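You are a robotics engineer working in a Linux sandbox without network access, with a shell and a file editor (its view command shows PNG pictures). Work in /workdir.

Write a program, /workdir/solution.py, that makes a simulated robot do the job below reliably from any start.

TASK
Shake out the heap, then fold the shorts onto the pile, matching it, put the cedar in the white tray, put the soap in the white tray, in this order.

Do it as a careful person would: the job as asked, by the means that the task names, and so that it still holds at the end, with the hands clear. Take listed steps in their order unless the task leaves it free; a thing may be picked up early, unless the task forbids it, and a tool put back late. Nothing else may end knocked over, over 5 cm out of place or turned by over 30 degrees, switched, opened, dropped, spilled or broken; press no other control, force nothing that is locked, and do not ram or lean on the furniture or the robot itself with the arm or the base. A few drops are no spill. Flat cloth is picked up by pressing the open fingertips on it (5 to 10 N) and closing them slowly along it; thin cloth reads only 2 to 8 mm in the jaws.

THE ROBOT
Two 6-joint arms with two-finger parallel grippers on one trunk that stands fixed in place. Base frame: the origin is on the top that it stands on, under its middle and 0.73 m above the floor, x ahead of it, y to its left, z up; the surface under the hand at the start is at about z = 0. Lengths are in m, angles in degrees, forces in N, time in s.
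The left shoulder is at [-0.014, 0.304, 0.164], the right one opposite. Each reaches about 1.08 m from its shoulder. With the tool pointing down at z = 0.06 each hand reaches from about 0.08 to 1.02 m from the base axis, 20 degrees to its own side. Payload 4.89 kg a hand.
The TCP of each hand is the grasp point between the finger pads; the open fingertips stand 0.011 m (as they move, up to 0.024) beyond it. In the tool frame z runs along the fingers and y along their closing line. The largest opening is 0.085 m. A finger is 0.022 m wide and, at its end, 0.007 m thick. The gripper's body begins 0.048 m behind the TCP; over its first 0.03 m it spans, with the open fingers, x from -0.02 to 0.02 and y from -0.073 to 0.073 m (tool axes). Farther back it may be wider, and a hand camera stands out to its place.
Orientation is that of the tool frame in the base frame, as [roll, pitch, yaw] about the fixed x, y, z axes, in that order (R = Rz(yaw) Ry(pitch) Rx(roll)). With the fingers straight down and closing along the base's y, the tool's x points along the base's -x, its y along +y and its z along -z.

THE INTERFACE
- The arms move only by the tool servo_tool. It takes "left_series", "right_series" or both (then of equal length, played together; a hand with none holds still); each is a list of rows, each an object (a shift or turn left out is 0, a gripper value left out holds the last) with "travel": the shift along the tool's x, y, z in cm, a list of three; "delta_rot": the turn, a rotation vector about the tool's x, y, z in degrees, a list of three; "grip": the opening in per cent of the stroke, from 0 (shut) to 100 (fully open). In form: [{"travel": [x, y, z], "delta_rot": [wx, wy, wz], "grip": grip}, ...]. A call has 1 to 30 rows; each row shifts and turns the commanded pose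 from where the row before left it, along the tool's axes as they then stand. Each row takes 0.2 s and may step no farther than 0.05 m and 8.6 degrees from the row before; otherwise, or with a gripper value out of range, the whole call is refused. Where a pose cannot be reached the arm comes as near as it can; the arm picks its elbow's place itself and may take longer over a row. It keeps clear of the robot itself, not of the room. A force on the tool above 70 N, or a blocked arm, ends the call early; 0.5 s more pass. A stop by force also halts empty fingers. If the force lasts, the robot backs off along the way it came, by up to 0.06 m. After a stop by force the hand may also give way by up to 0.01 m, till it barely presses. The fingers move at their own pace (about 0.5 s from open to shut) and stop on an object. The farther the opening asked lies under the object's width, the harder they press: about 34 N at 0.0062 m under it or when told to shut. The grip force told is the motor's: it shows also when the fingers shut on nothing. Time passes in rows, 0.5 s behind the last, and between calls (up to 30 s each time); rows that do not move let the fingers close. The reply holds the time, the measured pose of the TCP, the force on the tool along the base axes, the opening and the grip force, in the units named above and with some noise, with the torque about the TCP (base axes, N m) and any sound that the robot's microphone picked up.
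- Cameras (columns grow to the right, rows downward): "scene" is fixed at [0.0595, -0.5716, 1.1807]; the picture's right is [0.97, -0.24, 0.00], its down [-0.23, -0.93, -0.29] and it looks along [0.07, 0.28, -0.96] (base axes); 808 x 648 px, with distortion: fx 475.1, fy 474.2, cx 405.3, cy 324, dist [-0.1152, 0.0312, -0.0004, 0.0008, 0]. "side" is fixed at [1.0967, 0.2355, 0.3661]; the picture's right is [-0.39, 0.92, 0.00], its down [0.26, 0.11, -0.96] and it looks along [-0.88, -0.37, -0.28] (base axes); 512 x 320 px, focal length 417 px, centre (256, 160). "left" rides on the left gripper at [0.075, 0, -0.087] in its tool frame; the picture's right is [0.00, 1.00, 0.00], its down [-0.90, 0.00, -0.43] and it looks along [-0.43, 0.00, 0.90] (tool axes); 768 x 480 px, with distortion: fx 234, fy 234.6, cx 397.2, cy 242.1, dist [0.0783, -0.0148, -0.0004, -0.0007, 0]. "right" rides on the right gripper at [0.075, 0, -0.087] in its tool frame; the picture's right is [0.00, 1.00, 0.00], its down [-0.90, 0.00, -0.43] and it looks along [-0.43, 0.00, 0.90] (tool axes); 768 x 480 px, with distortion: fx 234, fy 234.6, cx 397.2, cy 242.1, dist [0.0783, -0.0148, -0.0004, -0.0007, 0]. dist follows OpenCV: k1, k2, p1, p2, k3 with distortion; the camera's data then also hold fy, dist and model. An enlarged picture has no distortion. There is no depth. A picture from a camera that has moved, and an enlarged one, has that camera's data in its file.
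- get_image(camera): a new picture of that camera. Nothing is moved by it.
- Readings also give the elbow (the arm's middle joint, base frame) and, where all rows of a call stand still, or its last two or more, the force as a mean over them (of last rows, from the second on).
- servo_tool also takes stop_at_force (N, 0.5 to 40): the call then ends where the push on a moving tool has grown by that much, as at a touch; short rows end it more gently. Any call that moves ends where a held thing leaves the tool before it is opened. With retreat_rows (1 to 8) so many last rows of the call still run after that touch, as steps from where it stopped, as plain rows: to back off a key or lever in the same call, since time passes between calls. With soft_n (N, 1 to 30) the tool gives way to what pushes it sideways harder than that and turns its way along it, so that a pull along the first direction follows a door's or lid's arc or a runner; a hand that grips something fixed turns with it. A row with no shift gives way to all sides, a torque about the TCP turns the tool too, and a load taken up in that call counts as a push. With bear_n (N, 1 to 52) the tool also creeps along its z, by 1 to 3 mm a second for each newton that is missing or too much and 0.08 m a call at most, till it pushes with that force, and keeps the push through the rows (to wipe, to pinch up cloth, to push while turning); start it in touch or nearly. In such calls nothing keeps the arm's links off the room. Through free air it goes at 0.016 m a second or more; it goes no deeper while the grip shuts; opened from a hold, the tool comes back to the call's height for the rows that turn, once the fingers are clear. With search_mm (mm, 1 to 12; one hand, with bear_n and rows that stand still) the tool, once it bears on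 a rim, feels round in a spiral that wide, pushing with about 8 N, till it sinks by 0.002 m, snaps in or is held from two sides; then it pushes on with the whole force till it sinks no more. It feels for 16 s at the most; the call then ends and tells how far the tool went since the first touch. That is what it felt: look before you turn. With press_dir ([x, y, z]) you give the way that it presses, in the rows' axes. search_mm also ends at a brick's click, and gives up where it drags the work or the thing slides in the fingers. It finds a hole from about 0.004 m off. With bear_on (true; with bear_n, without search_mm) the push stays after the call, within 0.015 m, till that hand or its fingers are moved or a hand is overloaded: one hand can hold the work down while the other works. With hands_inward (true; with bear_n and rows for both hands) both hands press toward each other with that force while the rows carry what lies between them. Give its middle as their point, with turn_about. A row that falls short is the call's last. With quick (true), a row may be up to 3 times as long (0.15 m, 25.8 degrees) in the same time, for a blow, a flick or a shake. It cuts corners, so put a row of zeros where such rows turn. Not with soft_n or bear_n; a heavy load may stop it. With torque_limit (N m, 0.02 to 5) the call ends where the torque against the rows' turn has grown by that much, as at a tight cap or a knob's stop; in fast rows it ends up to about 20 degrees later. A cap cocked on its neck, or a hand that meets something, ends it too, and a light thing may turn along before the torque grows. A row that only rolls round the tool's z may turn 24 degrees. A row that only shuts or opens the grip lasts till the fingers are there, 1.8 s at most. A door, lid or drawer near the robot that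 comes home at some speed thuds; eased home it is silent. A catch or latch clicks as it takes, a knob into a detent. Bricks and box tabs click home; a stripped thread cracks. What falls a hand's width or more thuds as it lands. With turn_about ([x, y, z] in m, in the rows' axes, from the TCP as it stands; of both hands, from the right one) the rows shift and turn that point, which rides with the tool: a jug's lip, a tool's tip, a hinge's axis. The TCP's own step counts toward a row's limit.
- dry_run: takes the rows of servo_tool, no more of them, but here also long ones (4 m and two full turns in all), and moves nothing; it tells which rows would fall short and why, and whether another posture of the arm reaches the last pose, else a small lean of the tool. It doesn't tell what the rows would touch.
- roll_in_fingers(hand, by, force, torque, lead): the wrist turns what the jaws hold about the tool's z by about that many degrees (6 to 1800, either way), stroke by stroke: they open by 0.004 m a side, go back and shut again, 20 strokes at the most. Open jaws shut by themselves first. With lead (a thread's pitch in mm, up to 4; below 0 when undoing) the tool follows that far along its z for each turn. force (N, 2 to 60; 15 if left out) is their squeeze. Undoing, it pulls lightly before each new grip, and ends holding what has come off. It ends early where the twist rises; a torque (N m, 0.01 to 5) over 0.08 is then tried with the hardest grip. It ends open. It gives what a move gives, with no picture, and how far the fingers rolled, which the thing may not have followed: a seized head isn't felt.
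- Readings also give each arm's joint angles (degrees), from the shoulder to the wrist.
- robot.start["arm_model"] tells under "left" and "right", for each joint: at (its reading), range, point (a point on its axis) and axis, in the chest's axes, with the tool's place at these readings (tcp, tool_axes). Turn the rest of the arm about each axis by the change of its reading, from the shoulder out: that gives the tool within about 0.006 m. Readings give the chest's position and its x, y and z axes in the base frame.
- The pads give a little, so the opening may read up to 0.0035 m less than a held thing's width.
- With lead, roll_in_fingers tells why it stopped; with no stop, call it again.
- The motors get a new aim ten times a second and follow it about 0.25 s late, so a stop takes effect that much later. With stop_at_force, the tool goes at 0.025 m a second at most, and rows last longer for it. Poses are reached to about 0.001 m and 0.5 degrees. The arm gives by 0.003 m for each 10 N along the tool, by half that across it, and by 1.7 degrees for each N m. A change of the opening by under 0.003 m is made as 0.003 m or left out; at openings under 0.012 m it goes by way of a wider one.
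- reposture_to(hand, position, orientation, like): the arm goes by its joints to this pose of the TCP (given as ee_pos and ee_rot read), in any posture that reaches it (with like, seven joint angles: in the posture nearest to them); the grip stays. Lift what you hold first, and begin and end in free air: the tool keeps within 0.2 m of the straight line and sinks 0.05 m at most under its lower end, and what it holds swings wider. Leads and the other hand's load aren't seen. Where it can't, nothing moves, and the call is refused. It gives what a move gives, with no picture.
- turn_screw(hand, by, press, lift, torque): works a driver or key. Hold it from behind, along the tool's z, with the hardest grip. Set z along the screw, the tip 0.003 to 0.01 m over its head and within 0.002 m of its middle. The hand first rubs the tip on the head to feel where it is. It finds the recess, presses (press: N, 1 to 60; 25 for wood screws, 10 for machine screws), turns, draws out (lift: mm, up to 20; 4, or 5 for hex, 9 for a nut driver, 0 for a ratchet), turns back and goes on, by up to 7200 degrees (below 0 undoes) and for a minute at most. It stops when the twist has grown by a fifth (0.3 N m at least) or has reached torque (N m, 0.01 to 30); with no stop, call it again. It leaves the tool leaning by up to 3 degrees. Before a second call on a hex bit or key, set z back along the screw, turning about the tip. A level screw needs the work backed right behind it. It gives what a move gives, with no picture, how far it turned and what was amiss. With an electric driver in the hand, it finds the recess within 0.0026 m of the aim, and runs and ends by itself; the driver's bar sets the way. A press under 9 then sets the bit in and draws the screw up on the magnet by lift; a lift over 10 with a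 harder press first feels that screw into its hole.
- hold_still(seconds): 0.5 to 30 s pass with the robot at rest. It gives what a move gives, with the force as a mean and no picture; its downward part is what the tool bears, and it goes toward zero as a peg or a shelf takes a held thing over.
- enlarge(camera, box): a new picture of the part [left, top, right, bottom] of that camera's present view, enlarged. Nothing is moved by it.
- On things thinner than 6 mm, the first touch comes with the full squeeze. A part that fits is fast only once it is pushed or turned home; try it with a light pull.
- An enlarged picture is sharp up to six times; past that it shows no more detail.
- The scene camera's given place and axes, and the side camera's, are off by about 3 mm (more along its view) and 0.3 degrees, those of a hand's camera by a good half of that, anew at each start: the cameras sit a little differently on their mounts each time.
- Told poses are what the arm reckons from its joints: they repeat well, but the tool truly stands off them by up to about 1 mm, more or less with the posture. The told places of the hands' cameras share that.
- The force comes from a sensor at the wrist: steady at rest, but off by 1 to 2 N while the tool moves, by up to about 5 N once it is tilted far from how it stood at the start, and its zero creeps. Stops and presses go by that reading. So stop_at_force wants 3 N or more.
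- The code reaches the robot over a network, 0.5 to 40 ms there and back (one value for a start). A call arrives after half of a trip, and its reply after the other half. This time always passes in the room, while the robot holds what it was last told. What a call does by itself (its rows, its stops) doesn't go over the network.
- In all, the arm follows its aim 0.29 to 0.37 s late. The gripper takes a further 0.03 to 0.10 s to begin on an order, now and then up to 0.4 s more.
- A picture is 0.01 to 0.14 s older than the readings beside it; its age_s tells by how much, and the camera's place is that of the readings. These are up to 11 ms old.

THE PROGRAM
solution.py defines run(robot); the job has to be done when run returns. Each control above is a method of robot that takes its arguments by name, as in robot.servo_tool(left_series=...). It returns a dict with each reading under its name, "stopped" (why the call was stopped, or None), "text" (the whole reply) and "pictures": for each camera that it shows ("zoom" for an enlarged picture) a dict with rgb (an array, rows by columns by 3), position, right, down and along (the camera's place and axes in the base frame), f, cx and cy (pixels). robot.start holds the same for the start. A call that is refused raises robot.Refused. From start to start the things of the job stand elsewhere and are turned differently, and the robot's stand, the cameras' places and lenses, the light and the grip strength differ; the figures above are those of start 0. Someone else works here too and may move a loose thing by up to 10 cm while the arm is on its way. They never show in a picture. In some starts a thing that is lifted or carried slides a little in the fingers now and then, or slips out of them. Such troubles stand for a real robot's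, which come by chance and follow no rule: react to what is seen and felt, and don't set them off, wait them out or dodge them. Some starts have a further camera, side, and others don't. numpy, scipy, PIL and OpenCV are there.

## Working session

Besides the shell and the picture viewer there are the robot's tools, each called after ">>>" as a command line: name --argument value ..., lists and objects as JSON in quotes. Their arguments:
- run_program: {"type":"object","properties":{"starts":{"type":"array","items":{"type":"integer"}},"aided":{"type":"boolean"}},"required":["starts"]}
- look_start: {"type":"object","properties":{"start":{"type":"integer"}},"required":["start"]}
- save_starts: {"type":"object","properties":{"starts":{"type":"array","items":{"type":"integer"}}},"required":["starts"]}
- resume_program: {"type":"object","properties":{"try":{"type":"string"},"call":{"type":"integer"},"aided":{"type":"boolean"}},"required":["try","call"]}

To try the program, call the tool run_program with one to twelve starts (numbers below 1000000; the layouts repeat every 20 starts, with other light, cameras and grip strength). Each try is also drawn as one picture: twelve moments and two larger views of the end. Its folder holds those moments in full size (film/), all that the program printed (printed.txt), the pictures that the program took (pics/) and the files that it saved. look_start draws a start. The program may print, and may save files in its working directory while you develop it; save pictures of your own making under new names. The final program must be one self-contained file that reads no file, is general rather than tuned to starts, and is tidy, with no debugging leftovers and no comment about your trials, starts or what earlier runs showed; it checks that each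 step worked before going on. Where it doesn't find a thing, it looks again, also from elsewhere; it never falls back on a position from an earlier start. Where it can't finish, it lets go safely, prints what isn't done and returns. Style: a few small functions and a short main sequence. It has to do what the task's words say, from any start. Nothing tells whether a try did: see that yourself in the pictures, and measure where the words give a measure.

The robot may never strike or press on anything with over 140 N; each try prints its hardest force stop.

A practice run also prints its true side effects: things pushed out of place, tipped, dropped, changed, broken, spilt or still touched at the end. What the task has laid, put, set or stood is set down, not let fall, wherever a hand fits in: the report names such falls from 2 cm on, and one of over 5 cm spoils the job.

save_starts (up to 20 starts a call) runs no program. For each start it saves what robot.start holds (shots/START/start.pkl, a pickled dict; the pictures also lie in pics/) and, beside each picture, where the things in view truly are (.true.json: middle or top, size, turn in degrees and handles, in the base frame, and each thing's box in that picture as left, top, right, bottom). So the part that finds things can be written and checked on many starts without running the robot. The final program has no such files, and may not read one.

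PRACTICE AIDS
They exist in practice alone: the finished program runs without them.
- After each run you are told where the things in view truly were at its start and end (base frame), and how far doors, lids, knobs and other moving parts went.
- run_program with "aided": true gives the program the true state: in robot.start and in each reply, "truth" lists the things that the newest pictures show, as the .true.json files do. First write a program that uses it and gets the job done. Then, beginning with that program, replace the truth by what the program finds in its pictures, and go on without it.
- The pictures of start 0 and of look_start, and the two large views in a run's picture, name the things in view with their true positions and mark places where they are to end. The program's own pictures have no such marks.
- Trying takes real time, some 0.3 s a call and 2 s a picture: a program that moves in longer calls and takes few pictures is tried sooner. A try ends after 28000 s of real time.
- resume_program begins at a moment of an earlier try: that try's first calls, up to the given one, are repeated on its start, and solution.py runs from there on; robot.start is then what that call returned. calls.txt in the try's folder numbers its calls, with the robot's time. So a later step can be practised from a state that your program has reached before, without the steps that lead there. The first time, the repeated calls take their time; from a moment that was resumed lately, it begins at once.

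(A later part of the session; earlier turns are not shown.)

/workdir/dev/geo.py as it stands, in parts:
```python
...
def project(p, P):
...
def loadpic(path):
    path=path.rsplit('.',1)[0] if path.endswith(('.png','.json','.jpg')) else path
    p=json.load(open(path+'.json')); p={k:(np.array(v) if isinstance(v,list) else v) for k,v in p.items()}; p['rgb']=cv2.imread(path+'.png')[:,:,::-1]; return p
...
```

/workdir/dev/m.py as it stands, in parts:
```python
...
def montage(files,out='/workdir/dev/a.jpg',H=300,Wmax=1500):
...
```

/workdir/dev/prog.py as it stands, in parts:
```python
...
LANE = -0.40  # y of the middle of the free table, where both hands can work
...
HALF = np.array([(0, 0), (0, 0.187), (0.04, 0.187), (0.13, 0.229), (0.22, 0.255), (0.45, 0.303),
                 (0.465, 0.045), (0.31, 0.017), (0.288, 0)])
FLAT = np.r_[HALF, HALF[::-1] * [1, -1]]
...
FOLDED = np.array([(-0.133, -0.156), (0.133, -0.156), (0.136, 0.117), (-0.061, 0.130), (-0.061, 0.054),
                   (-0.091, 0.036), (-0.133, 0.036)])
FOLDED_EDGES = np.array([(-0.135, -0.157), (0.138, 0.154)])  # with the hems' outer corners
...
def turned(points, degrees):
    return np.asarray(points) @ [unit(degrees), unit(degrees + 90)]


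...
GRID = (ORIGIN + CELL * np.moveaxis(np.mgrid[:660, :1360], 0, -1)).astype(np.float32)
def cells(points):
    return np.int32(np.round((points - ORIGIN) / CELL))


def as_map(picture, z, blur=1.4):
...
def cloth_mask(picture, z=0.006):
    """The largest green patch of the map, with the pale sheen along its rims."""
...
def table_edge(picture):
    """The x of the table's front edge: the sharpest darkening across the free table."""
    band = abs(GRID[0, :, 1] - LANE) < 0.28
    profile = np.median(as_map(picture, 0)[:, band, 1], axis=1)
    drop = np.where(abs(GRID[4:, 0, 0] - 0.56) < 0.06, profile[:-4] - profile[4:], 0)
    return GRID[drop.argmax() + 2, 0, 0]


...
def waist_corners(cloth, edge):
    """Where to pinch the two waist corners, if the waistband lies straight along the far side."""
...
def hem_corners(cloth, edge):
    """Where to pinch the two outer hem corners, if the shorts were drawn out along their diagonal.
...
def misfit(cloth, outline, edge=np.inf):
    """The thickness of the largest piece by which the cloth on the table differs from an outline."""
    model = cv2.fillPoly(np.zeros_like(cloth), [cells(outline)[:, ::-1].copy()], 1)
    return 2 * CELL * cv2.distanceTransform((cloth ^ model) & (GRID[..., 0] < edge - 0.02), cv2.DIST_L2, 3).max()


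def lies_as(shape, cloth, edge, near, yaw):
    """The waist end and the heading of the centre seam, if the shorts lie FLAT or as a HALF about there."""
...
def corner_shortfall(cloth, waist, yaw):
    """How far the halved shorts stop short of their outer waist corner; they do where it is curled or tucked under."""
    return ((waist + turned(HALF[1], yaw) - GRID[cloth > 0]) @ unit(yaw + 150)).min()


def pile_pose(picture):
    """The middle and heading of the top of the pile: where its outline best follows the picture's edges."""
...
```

View /workdir/dev/a.jpg

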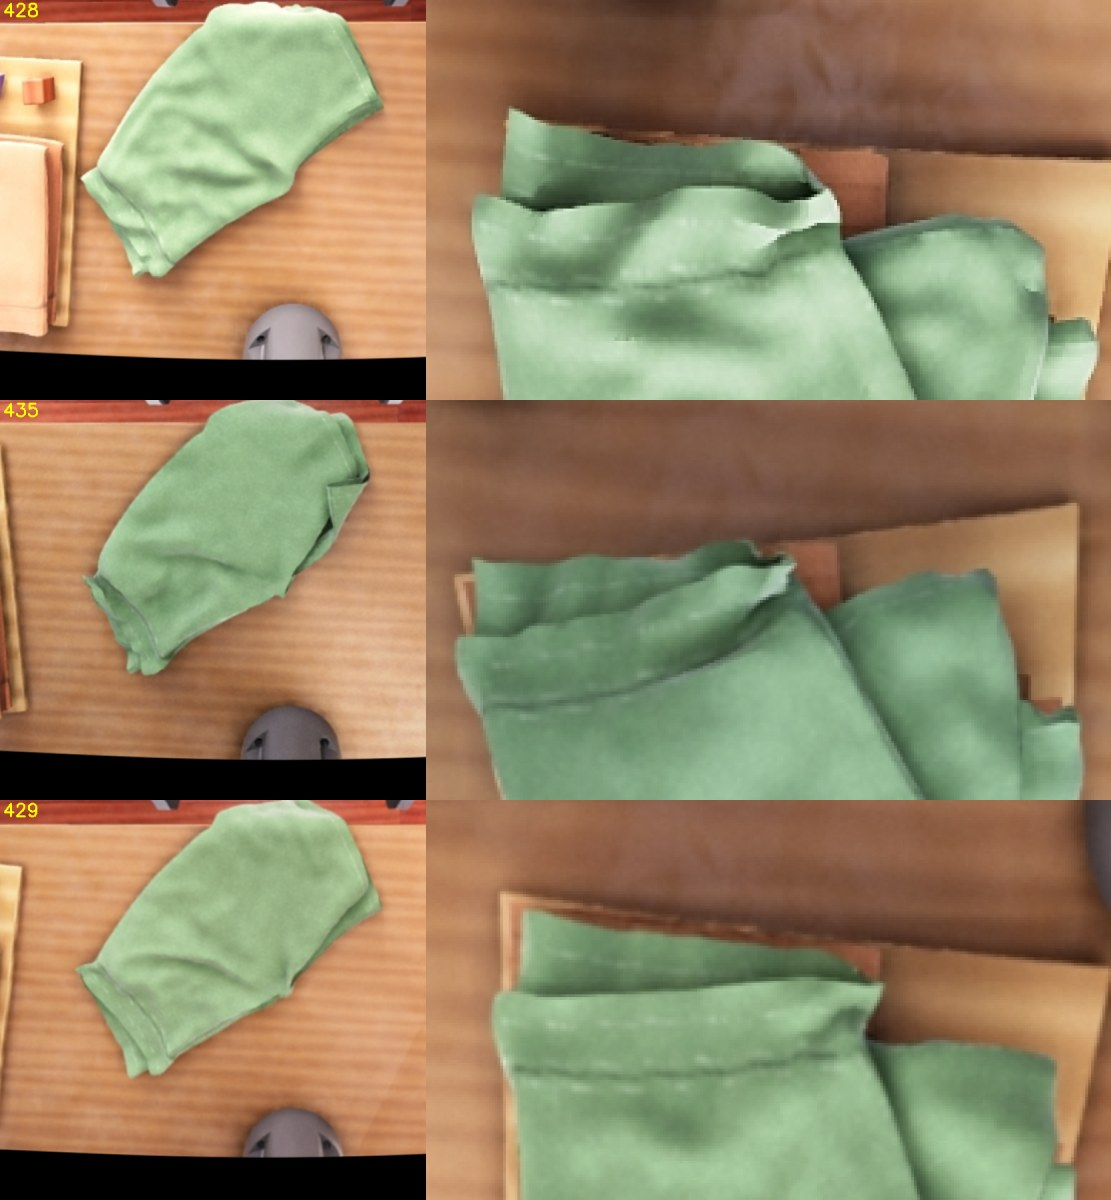

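```bash
cd /workdir/dev; nproc; cat > st32.py <<'EOF'
"""replay the decisions of a run on its pictures"""
import sys,glob,os,json,pickle,numpy as np,cv2,geo
from prog import *
from multiprocessing import Pool
cv2.setNumThreads(1)
def num(f): return int(os.path.basename(f).split('_')[0])
def one(d):
    fs=sorted([f for f in glob.glob(d+'/pics/*.png') if num(f)>0],key=num)
    out=[];edge=None
    for f in fs:
        p=geo.loadpic(f)
        if f.endswith('right.png'):
            if edge is None: edge=table_edge(p); continue
            try: c=cloth_mask(p)
            except Trouble: out.append(dict(f=f,k='none')); continue
            h=lies_as(HALF,c,edge,(0.19,-0.21),-62); fl=lies_as(FLAT,c,edge,(0.16,LANE),0)
            out.append(dict(f=f,k='R',half=h,short=corner_shortfall(c,*h) if h else None,flat=fl,wc=waist_corners(c,edge) is not None,hc=hem_corners(c,edge) is not None,edge=edge))
        else:
            k='pile' if p['position'][2]>0.38 and p['position'][1]>0 and p['position'][0]<0.36 else 'tip' if p['position'][1]<-0.12 else 'x'
            out.append(dict(f=f,k=k))
    return d,out
if __name__=='__main__':
    ds=sorted(glob.glob('/workdir/runs/%s_*'%sys.argv[1]))
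    res=dict(Pool(4).map(one,ds)); pickle.dump(res,open('st%s.pkl'%sys.argv[1],'wb'))
    for d,o in res.items():
        s=''
        for e in o:
            if e['k']=='R': s+=' '+('H%d'%(1000*e['short']) if e['half'] else 'F' if e['flat'] else 'w' if e['wc'] else 'h' if e['hc'] else '.')
            else: s+={'pile':'P','tip':'t','x':'','none':' 0'}[e['k']]
        print(d[-3:],sum(e['k']=='R' for e in o),s)
EOF
time python st32.py 032; python st32.py 031
```

```text
2
416 56  . wt .t h w F H1PP . .t wt h w F H10t h w F H24t h w F .t h w F H10t h w F .t .t h ht w F .t .t w F H13t h w F H15t h w F .t .t w F H14t h w F H4PP
417 5  . .t w F H-3PP
418 10  . .t .t w F H15t h w F H2PP
419 7  . .t .t h w F H-3PP
420 37  . .t .t h w F H-11PP . .t h ht .t h h h wt w F H10t .t .t h w F H15t h w F H17t h h h .t .t w F H5PP
422 14  . .t .t .t h w F H11t .t .t .t w F H7PP
425 6  . .t h w F H4PP
428 41  . .t w F H-2PP . .t .t h w F .t .t w F H12t h w F .t h w F .t h w F .t h w F H11t h w F H-2PP . .t w F H4PP
429 24  . .t w F H53t h w F H30t h w F .t .t .t .t w F H6PP . .t w F H0PP
430 6  . .t h w F H2PP
433 5  . wt w F H0PP
435 68  . .t h w F .t h w F H7PP . wt .t h w F H11t h w F .t h w F H9PP . .t .t h w F H12t h w F H12t .t .t .t h w F .t wt .t h w F H1PP . . .t w F H6PP . .t w F H5PP . .t w .t h w F H11PP
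301 11  . .t .t h w F .t h w F H4PP
302 23  . .t .t h w F .t h w F H14PP . .t .t .t w F H0PP . .t w F H8PP
303 18  . .t h w F H-7PP . .t .t .t .t w F .t h w F H-8PP
304 13  . .t .t w F H12PP . .t h ht w F H9PP
306 6  . .t h w F H10PP
307 19  . .t h w F H-5PP . .t h ht w F .t .t .t h w F H11PP
308 32  . .t w F .t h w F .t h ht h w F H9PP . .t .t h w F H-2PP . wt w F H0PP . .t w F H0PP
309 20  . .t .t h w F H0PP . .t .t h w F .t wt .t h w F H10PP
311 6  . .t h w F H-2PP
312 6  . .t h w F H-3PP
313 17  . .t wt h ht w F .t .t .t w F .t h w F H37PP
314 5  . .t w F H-2PP
real	0m21.534s
user	0m32.666s
sys	0m2.875s
```

```bash
cd /workdir/dev; cat > hv.py <<'EOF'
import pickle,numpy as np,cv2,geo,m
from prog import *
items=[]
for r in ('032','031'):
    for d,o in pickle.load(open('st%s.pkl'%r,'rb')).items():
        for i,e in enumerate(o):
            if e['k']=='R' and e['half']:
                items.append((e['short'],d[-3:],e,o[i+1]['k']=='pile'))
items.sort(key=lambda t:t[0])
def view(p,c,yaw,z,u0,u1,v0,v1,res):
    U,V=np.meshgrid(np.arange(u1,u0,-res),np.arange(v1,v0,-res),indexing='ij')
    P=turned(np.stack([U,V],-1),yaw)+c; uv=geo.project(p,np.dstack([P,U*0+z])).astype(np.float32)
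    return cv2.remap(np.ascontiguousarray(p['rgb'][:,:,::-1]),uv[...,0],uv[...,1],cv2.INTER_CUBIC)
if __name__=='__main__':
  ims=[]
  for s,n,e,folded in items:
    im=view(geo.loadpic(e['f']),*e['half'],0.006,-0.03,0.11,-0.02,0.24,0.00105)
    cv2.putText(im,'%s %d %s'%(n,1000*s,'P' if folded else ''),(4,16),0,0.55,(0,0,255),2); ims.append(im)
  m.montage(ims,H=ims[0].shape[0],Wmax=1500)
EOF
python hv.py
```

```text
(no output)
```

View /workdir/dev/a.jpg

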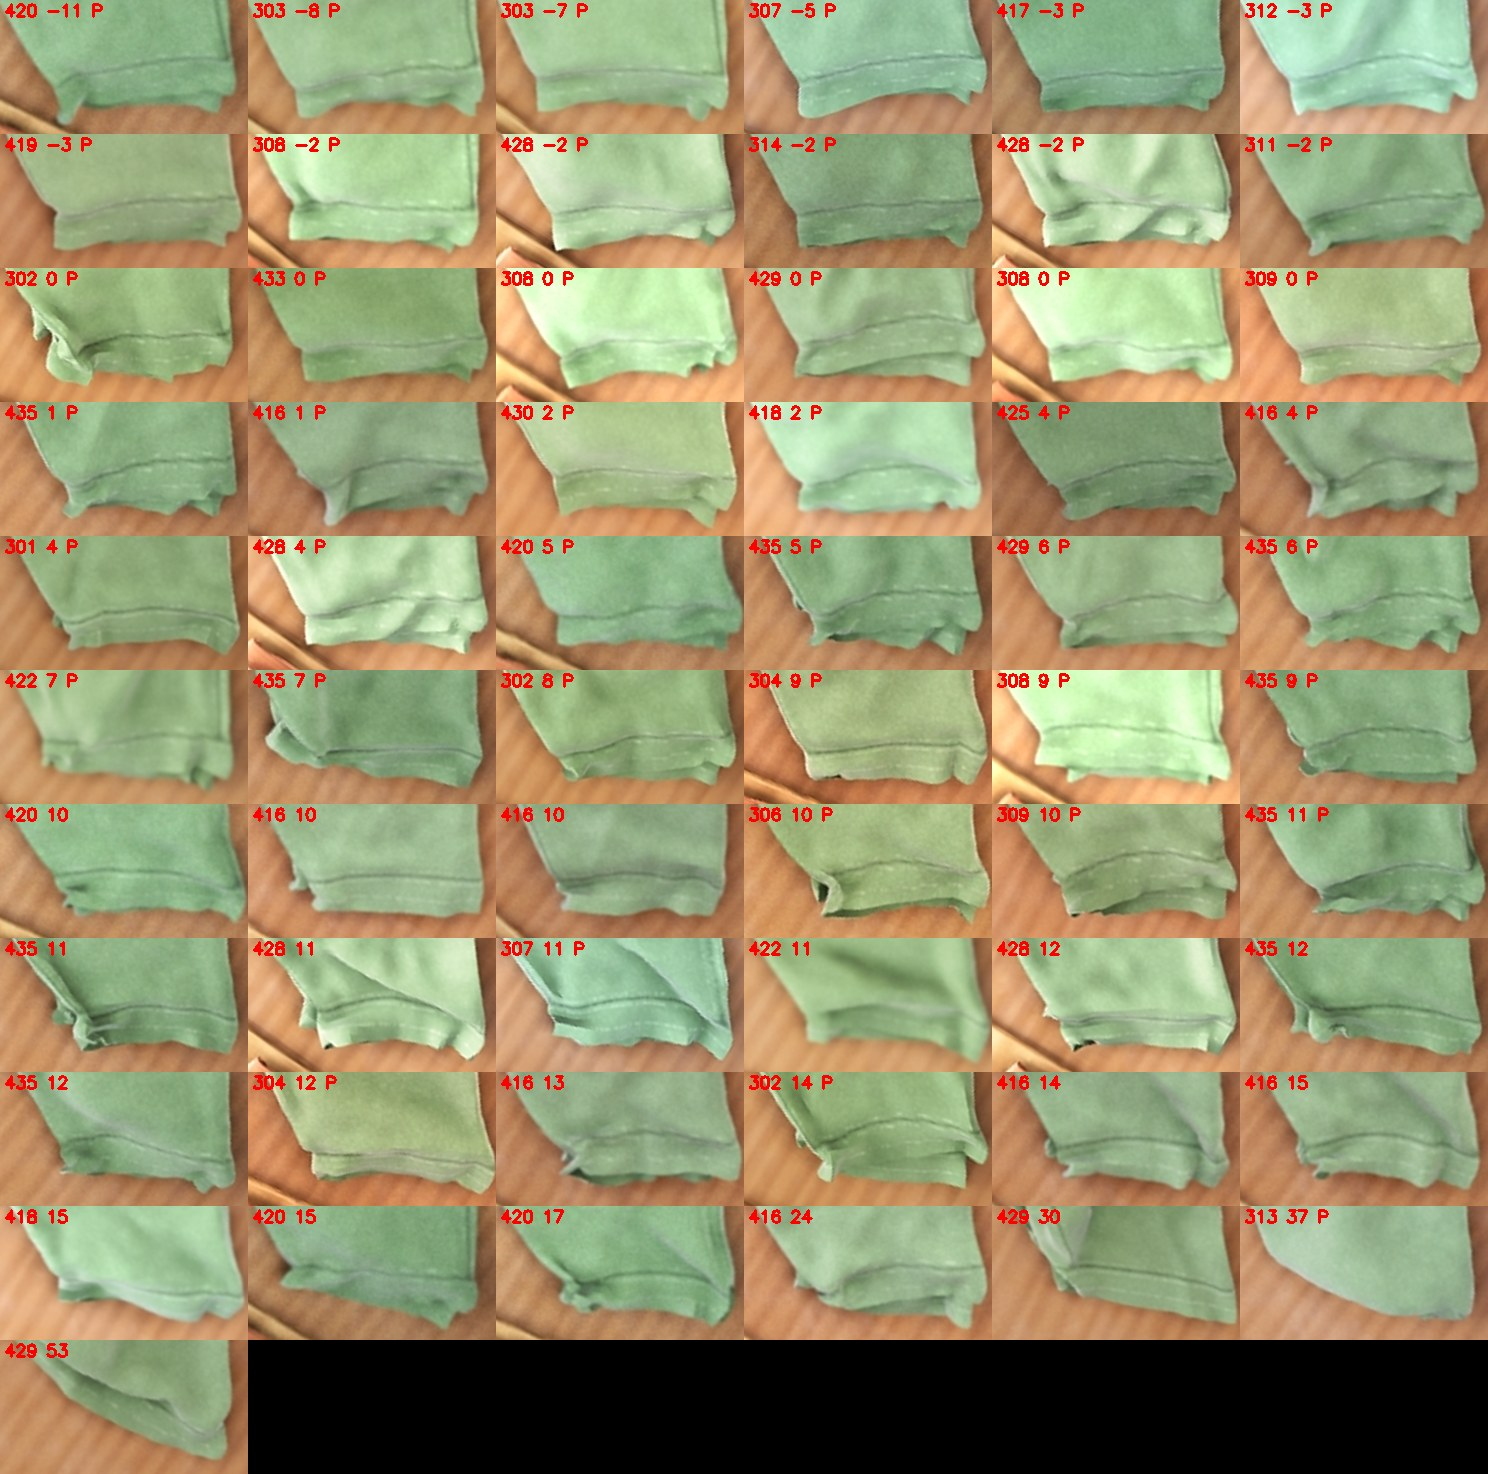

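```bash
cd /workdir/dev; cat > fv.py <<'EOF'
import pickle,numpy as np,cv2,geo,m
from prog import *
from hv import view
items=[];bad=[]
for r in ('032','031'):
    for d,o in pickle.load(open('st%s.pkl'%r,'rb')).items():
        R=[e for e in o if e['k']=='R']
        for e,n in zip(R,R[1:]):
            if e['flat']:
                items.append((n['short'] if n['half'] else 0.099,d[-3:],e))
                if not n['half']: bad.append((d[-3:],n))
items.sort(key=lambda t:t[0])
ims=[]
for s,n,e in items:
    im=view(geo.loadpic(e['f']),*e['flat'],0.006,-0.035,0.095,-0.23,0.23,0.00155)
    cv2.putText(im,'%s %d'%(n,1000*s),(110,14),0,0.5,(0,0,255),2); ims.append(im)
m.montage(ims,H=ims[0].shape[0],Wmax=1500)
ims=[]
for n,e in bad:
    im=np.uint8(as_map(geo.loadpic(e['f']),0.006,0.5))[::-1,::-1,::-1][20:600,480:1220].copy(); cv2.putText(im,n,(4,44),0,1.6,(0,255,255),3); ims.append(im)
m.montage(ims,out='b.jpg',H=230,Wmax=1500)
EOF
python fv.py
```

```text
(no output)
```

View /workdir/dev/a.jpg

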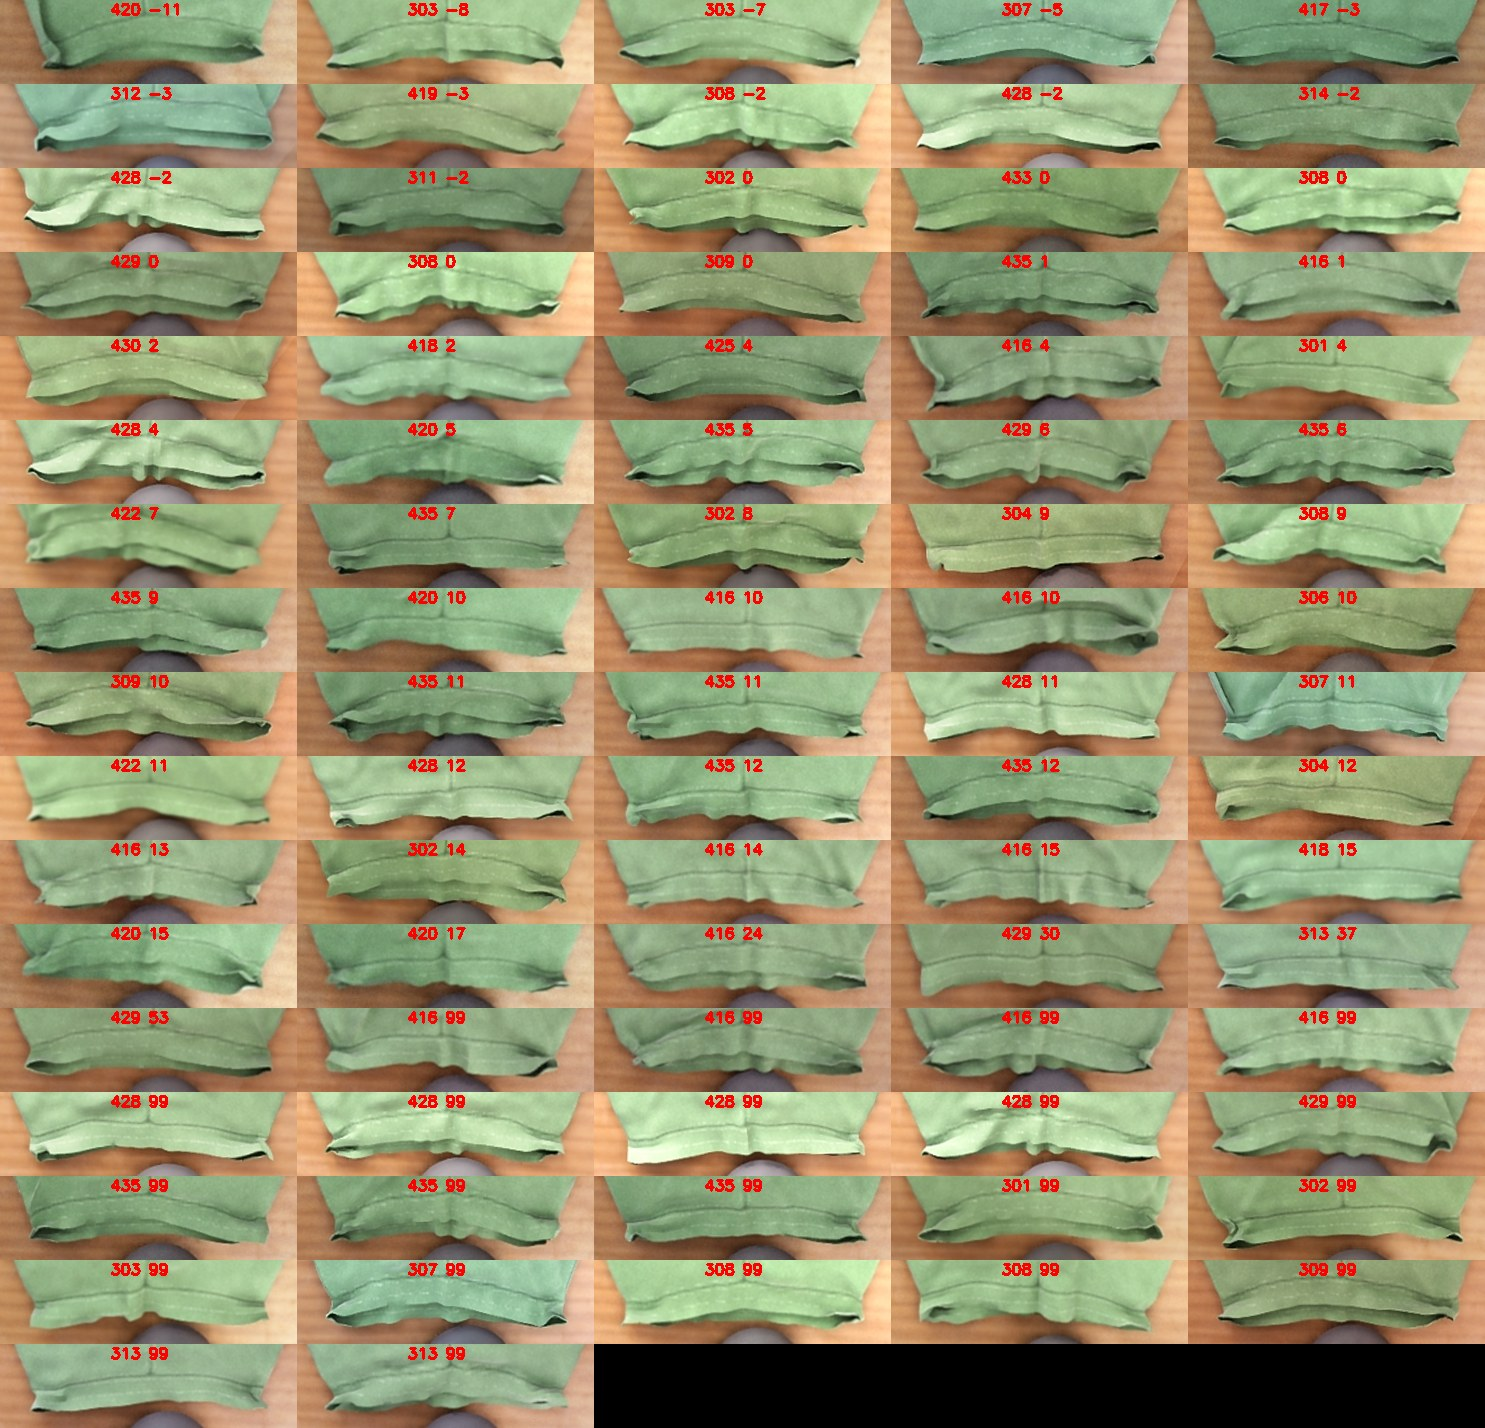

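View /workdir/dev/b.jpg

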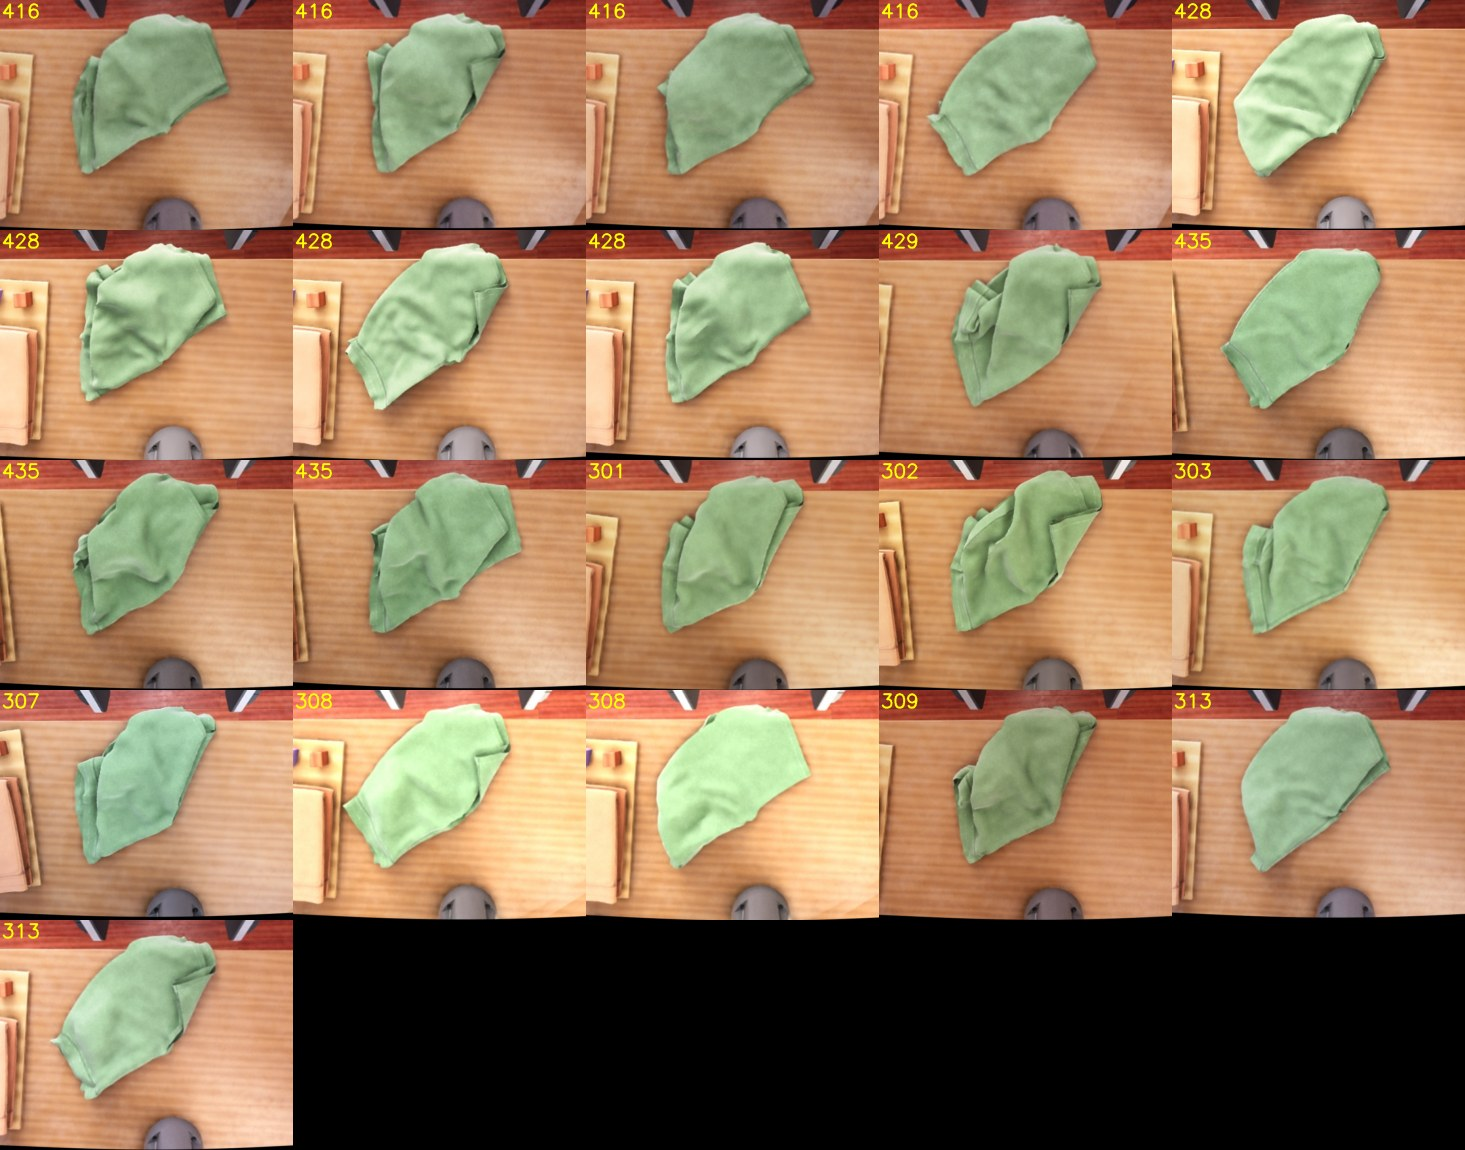

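```bash
cd /workdir/dev; cat > side.py <<'EOF'
import pickle,numpy as np,cv2,geo,m
from prog import *
from hv import view
def band(picture,cloth,waist,yaw):
    """distance from the waist edge to the waistband's seam, about the middle"""
    g=as_map(picture,0.006,1.0)[...,1]
    us=np.arange(-0.02,0.12,0.001); prof=[]
    for v in np.r_[-0.07:-0.015:0.003,0.015:0.07:0.003]:
        P=waist+turned(np.c_[us,us*0+v],yaw); c=tuple(cells(P).T); k=cloth[c].argmax()
        line=np.log(g[c][k:k+85]+1)
        if len(line)<85: continue
        prof.append((line[:-8]+line[8:])/2-line[4:-4])
    prof=np.mean(prof,0); k=prof[24:].argmax()+24
    return k+4,prof[k]
if __name__=='__main__':
  ims=[];tab=[]
  for r in ('032','031'):
    for d,o in pickle.load(open('st%s.pkl'%r,'rb')).items():
        s=''
        for i,e in enumerate(o):
            if e['k']=='R':
                if e['flat']:
                    p=geo.loadpic(e['f']); b=band(p,cloth_mask(p),*e['flat']); e['b']=b
                    n=[x for x in o[i+1:] if x['k']=='R'][0]; tab.append((b[0],b[1],d[-3:],n['short'] if n['half'] else .099,e))
                s+=' '+('H%d'%(1000*e['short']) if e['half'] else '[F%d]'%b[0] if e['flat'] else 'w' if e['wc'] else 'h' if e['hc'] else '.')
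            else: s+={'pile':'P','tip':'t','x':'','none':' 0'}[e['k']]
        print(d[-3:],s)
  tab.sort(key=lambda t:t[0])
  print([(t[0],int(1000*t[3])) for t in tab])
  for b,q,n,s,e in tab:
    im=view(geo.loadpic(e['f']),*e['flat'],0.006,-0.035,0.095,-0.23,0.23,0.00155)
    cv2.putText(im,'%s b%d s%d'%(n,b,1000*s),(90,14),0,0.5,(0,0,255),2); ims.append(im)
  m.montage(ims,H=ims[0].shape[0],Wmax=1500)
EOF
python side.py
```

```text
416  . wt .t h w [F69] H1PP . .t wt h w [F37] H10t h w [F63] H24t h w [F41] .t h w [F52] H10t h w [F65] .t .t h ht w [F64] .t .t w [F45] H13t h w [F41] H15t h w [F51] .t .t w [F41] H14t h w [F64] H4PP
417  . .t w [F58] H-3PP
418  . .t .t w [F42] H15t h w [F55] H2PP
419  . .t .t h w [F59] H-3PP
420  . .t .t h w [F67] H-11PP . .t h ht .t h h h wt w [F48] H10t .t .t h w [F28] H15t h w [F44] H17t h h h .t .t w [F56] H5PP
422  . .t .t .t h w [F47] H11t .t .t .t w [F76] H7PP
425  . .t h w [F62] H4PP
428  . .t w [F53] H-2PP . .t .t h w [F40] .t .t w [F46] H12t h w [F56] .t h w [F44] .t h w [F63] .t h w [F44] H11t h w [F46] H-2PP . .t w [F58] H4PP
429  . .t w [F57] H53t h w [F42] H30t h w [F59] .t .t .t .t w [F55] H6PP . .t w [F67] H0PP
430  . .t h w [F61] H2PP
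433  . wt w [F51] H0PP
435  . .t h w [F59] .t h w [F38] H7PP . wt .t h w [F45] H11t h w [F56] .t h w [F54] H9PP . .t .t h w [F60] H12t h w [F44] H12t .t .t .t h w [F43] .t wt .t h w [F69] H1PP . . .t w [F66] H6PP . .t w [F72] H5PP . .t w .t h w [F77] H11PP
301  . .t .t h w [F64] .t h w [F46] H4PP
302  . .t .t h w [F38] .t h w [F68] H14PP . .t .t .t w [F56] H0PP . .t w [F58] H8PP
303  . .t h w [F61] H-7PP . .t .t .t .t w [F35] .t h w [F52] H-8PP
304  . .t .t w [F44] H12PP . .t h ht w [F44] H9PP
306  . .t h w [F54] H10PP
307  . .t h w [F54] H-5PP . .t h ht w [F64] .t .t .t h w [F42] H11PP
308  . .t w [F56] .t h w [F44] .t h ht h w [F44] H9PP . .t .t h w [F53] H-2PP . wt w [F52] H0PP . .t w [F68] H0PP
309  . .t .t h w [F54] H0PP . .t .t h w [F63] .t wt .t h w [F65] H10PP
311  . .t h w [F57] H-2PP
312  . .t h w [F67] H-3PP
313  . .t wt h ht w [F44] .t .t .t w [F61] .t h w [F49] H37PP
314  . .t w [F55] H-2PP
[(np.int64(28), 15), (np.int64(35), 99), (np.int64(37), 10), (np.int64(38), 7), (np.int64(38), 99), (np.int64(40), 99), (np.int64(41), 99), (np.int64(41), 15), (np.int64(41), 14), (np.int64(42), 15), (np.int64(42), 30), (np.int64(42), 11), (np.int64(43), 99), (np.int64(44), 17), (np.int64(44), 99), (np.int64(44), 11), (np.int64(44), 12), (np.int64(44), 12), (np.int64(44), 9), (np.int64(44), 99), (np.int64(44), 9), (np.int64(44), 99), (np.int64(45), 13), (np.int64(45), 11), (np.int64(46), 12), (np.int64(46), -2), (np.int64(46), 4), (np.int64(47), 11), (np.int64(48), 10), (np.int64(49), 37), (np.int64(51), 99), (np.int64(51), 0), (np.int64(52), 10), (np.int64(52), -8), (np.int64(52), 0), (np.int64(53), -2), (np.int64(53), -2), (np.int64(54), 9), (np.int64(54), 10), (np.int64(54), -5), (np.int64(54), 0), (np.int64(55), 2), (np.int64(55), 6), (np.int64(55), -2), (np.int64(56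), 5), (np.int64(56), 99), (np.int64(56), 99), (np.int64(56), 0), (np.int64(56), 99), (np.int64(57), 53), (np.int64(57), -2), (np.int64(58), -3), (np.int64(58), 4), (np.int64(58), 8), (np.int64(59), -3), (np.int64(59), 99), (np.int64(59), 99), (np.int64(60), 12), (np.int64(61), 2), (np.int64(61), -7), (np.int64(61), 99), (np.int64(62), 4), (np.int64(63), 24), (np.int64(63), 99), (np.int64(63), 99), (np.int64(64), 99), (np.int64(64), 4), (np.int64(64), 99), (np.int64(64), 99), (np.int64(65), 99), (np.int64(65), 10), (np.int64(66), 6), (np.int64(67), -11), (np.int64(67), 0), (np.int64(67), -3), (np.int64(68), 14), (np.int64(68), 0), (np.int64(69), 1), (np.int64(69), 1), (np.int64(72), 5), (np.int64(76), 7), (np.int64(77), 11)]
```

View /workdir/dev/a.jpg

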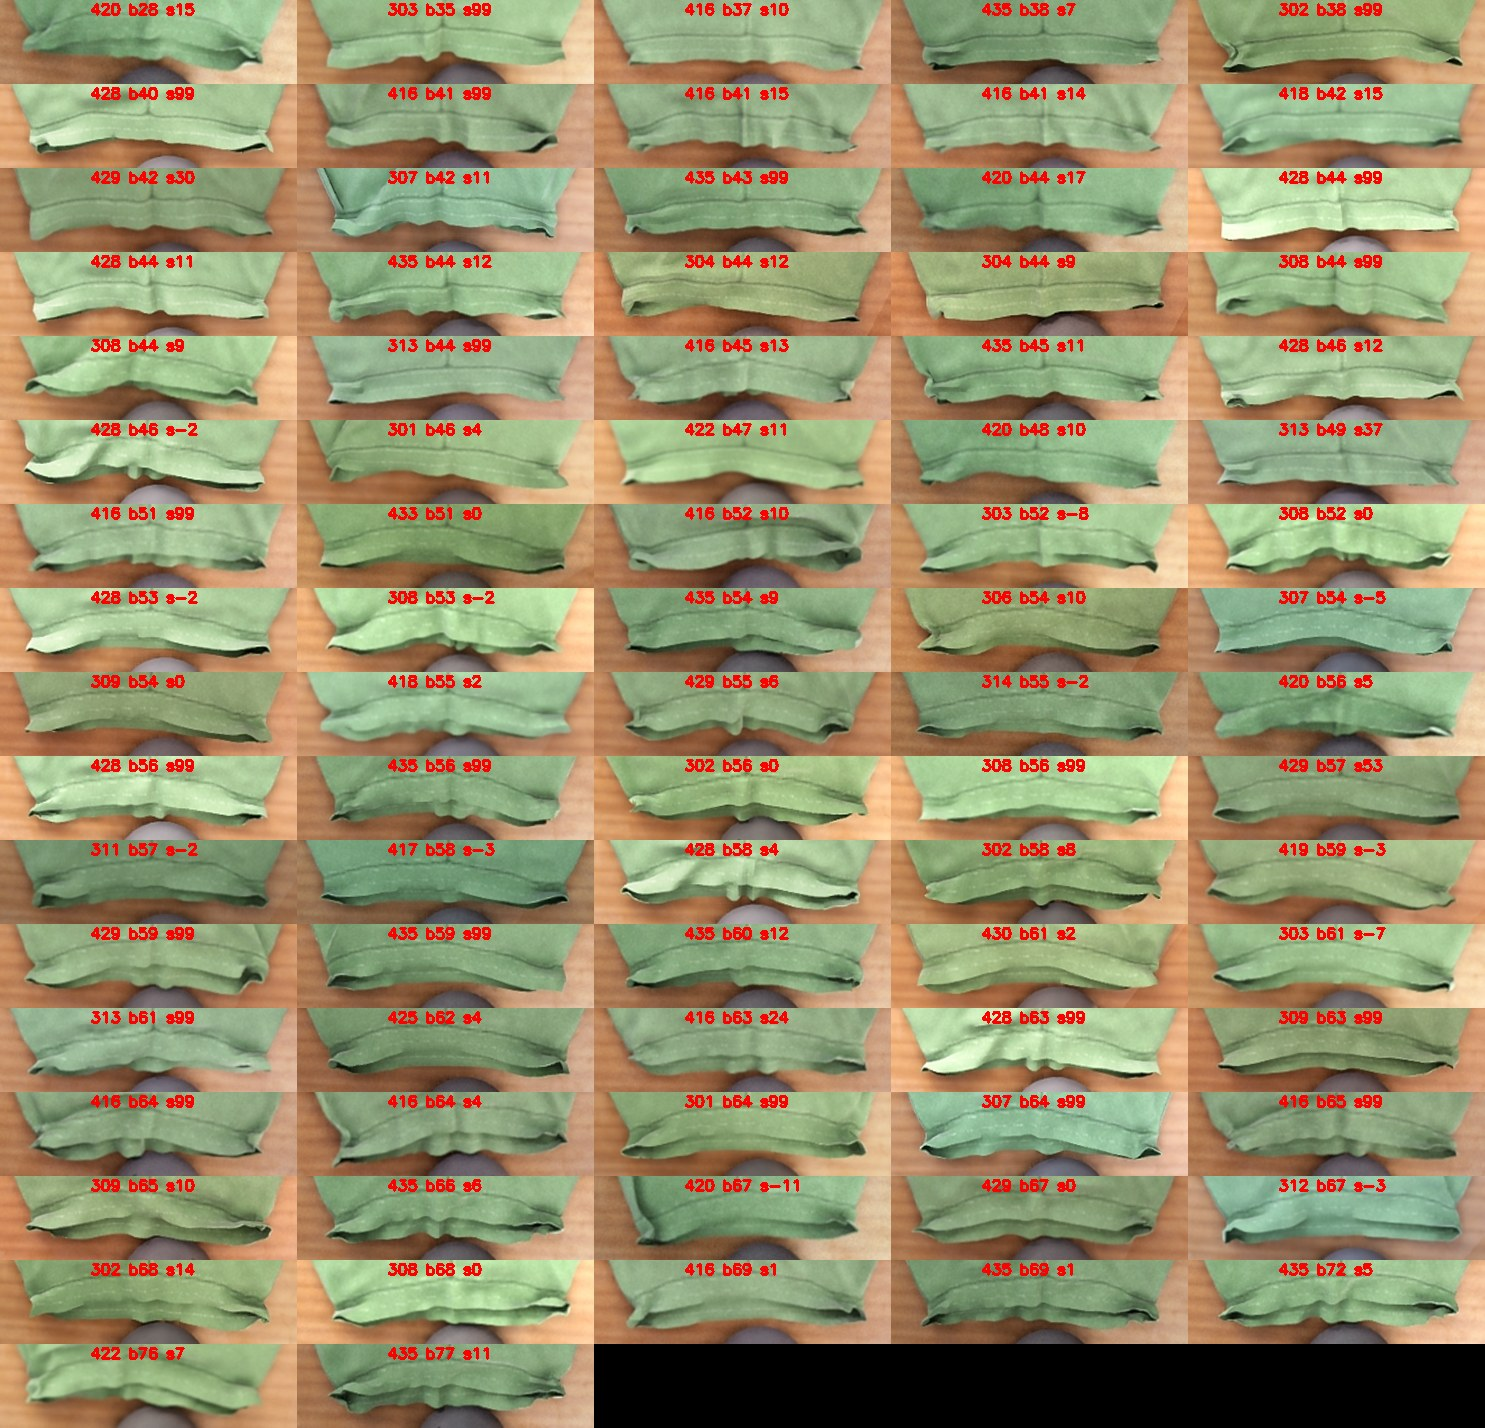

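```bash
cd /workdir/dev; cat > pc.py <<'EOF'
import pickle,numpy as np,cv2,geo,m,fin
from prog import *
from hv import view
items=[]
for r in ('032','031'):
    for d,o in pickle.load(open('st%s.pkl'%r,'rb')).items():
        idx=[i for i in range(2,len(o)) if o[i]['k']=='pile' and o[i-1]['k']=='pile' and o[i-2]['k']=='R']
        for i in idx:
            pile,yaw=pile_pose(geo.loadpic(o[i-1]['f'])); p=geo.loadpic(o[i]['f']); c=cloth_mask(p,0.055)
            L=turned(GRID[c>0]-pile,-yaw)
            err=np.percentile(L,[0.05,99.95],axis=0)-FOLDED_EDGES
            e,sz,ol=abs(err).max(),abs(err[1]-err[0]).max(),misfit(c,pile+turned(FOLDED,yaw))
            gap=np.linalg.norm(L-FOLDED[6],axis=1).min()
            items.append((gap,d[-3:],i==idx[-1],max(e,sz-.003,ol-.025),p,pile,yaw,err))
items.sort(key=lambda t:t[0]); ims=[]
for gap,n,last,sc,p,pile,yaw,err in items:
    im=view(p,pile,yaw,0.055,-0.17,0.17,-0.19,0.19,0.00178)
    cv2.putText(im,'%s g%d e%d %s'%(n,1000*gap,1000*sc,'END' if last else ''),(4,16),0,0.55,(0,0,255),2); ims.append(im)
    print(n,last,round(gap,3),round(sc,3),err.round(3).tolist())
m.montage(ims,H=ims[0].shape[0],Wmax=1500)
EOF
python pc.py
```

```text
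303 True 0.0 0.01 [[-0.008, -0.0], [-0.002, 0.01]]
313 True 0.001 0.013 [[-0.007, -0.002], [0.0, -0.013]]
420 False 0.002 0.025 [[0.001, 0.003], [0.0, 0.01]]
308 False 0.004 0.015 [[-0.011, -0.011], [0.007, -0.014]]
308 True 0.005 0.014 [[-0.01, -0.012], [0.007, -0.014]]
419 True 0.005 0.007 [[-0.0, 0.001], [-0.006, 0.007]]
430 True 0.005 0.014 [[-0.009, 0.004], [-0.003, 0.014]]
418 True 0.007 0.006 [[-0.006, 0.005], [0.002, 0.001]]
311 True 0.008 0.008 [[-0.005, -0.008], [0.005, -0.002]]
433 True 0.008 0.009 [[0.004, 0.002], [0.007, 0.007]]
312 True 0.008 0.007 [[-0.005, 0.001], [0.002, 0.004]]
308 False 0.008 0.035 [[-0.013, -0.014], [0.011, -0.035]]
303 False 0.008 0.017 [[-0.008, 0.002], [-0.0, -0.017]]
314 True 0.008 0.004 [[-0.004, -0.002], [0.003, 0.001]]
417 True 0.009 0.009 [[0.002, 0.007], [-0.003, 0.007]]
304 False 0.009 0.028 [[-0.011, -0.014], [0.001, -0.028]]
301 True 0.01 0.006 [[0.006, -0.001], [0.004, -0.002]]
428 False 0.01 0.048 [[0.001, -0.048], [-0.004, -0.008]]
435 False 0.011 0.017 [[-0.002, 0.002], [0.001, 0.005]]
306 True 0.012 0.007 [[-0.007, -0.002], [-0.002, -0.005]]
309 False 0.014 0.017 [[-0.011, -0.009], [-0.003, -0.017]]
307 False 0.014 0.019 [[0.009, -0.0], [0.009, 0.018]]
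416 False 0.015 0.015 [[0.004, 0.004], [0.011, 0.011]]
428 False 0.016 0.018 [[-0.012, -0.002], [-0.002, -0.018]]
416 True 0.016 0.017 [[0.002, -0.002], [0.004, 0.013]]
420 True 0.016 0.007 [[0.007, 0.0], [0.005, 0.006]]
425 True 0.017 0.011 [[0.002, 0.002], [0.0, 0.01]]
307 True 0.017 0.008 [[-0.004, -0.003], [0.007, -0.008]]
308 False 0.02 0.026 [[-0.006, -0.012], [0.008, -0.026]]
435 False 0.021 0.024 [[0.003, -0.018], [0.003, -0.019]]
304 True 0.021 0.01 [[0.006, -0.009], [0.006, 0.004]]
422 True 0.023 0.012 [[0.0, -0.005], [0.002, -0.012]]
435 False 0.023 0.02 [[0.004, -0.002], [-0.001, -0.02]]
429 True 0.024 0.013 [[0.013, 0.002], [0.005, -0.006]]
302 False 0.026 0.021 [[0.011, -0.008], [0.0, -0.0]]
435 True 0.028 0.019 [[0.002, -0.007], [-0.003, -0.004]]
429 False 0.028 0.015 [[0.015, -0.0], [0.006, -0.002]]
309 True 0.029 0.01 [[0.009, -0.006], [0.004, 0.007]]
435 False 0.031 0.031 [[0.003, -0.031], [0.003, -0.021]]
302 True 0.032 0.01 [[0.01, -0.008], [0.001, 0.003]]
302 False 0.032 0.015 [[0.012, -0.014], [0.005, -0.007]]
435 False 0.039 0.103 [[0.013, -0.103], [0.002, -0.017]]
428 True 0.039 0.012 [[0.007, -0.012], [-0.002, -0.007]]
```

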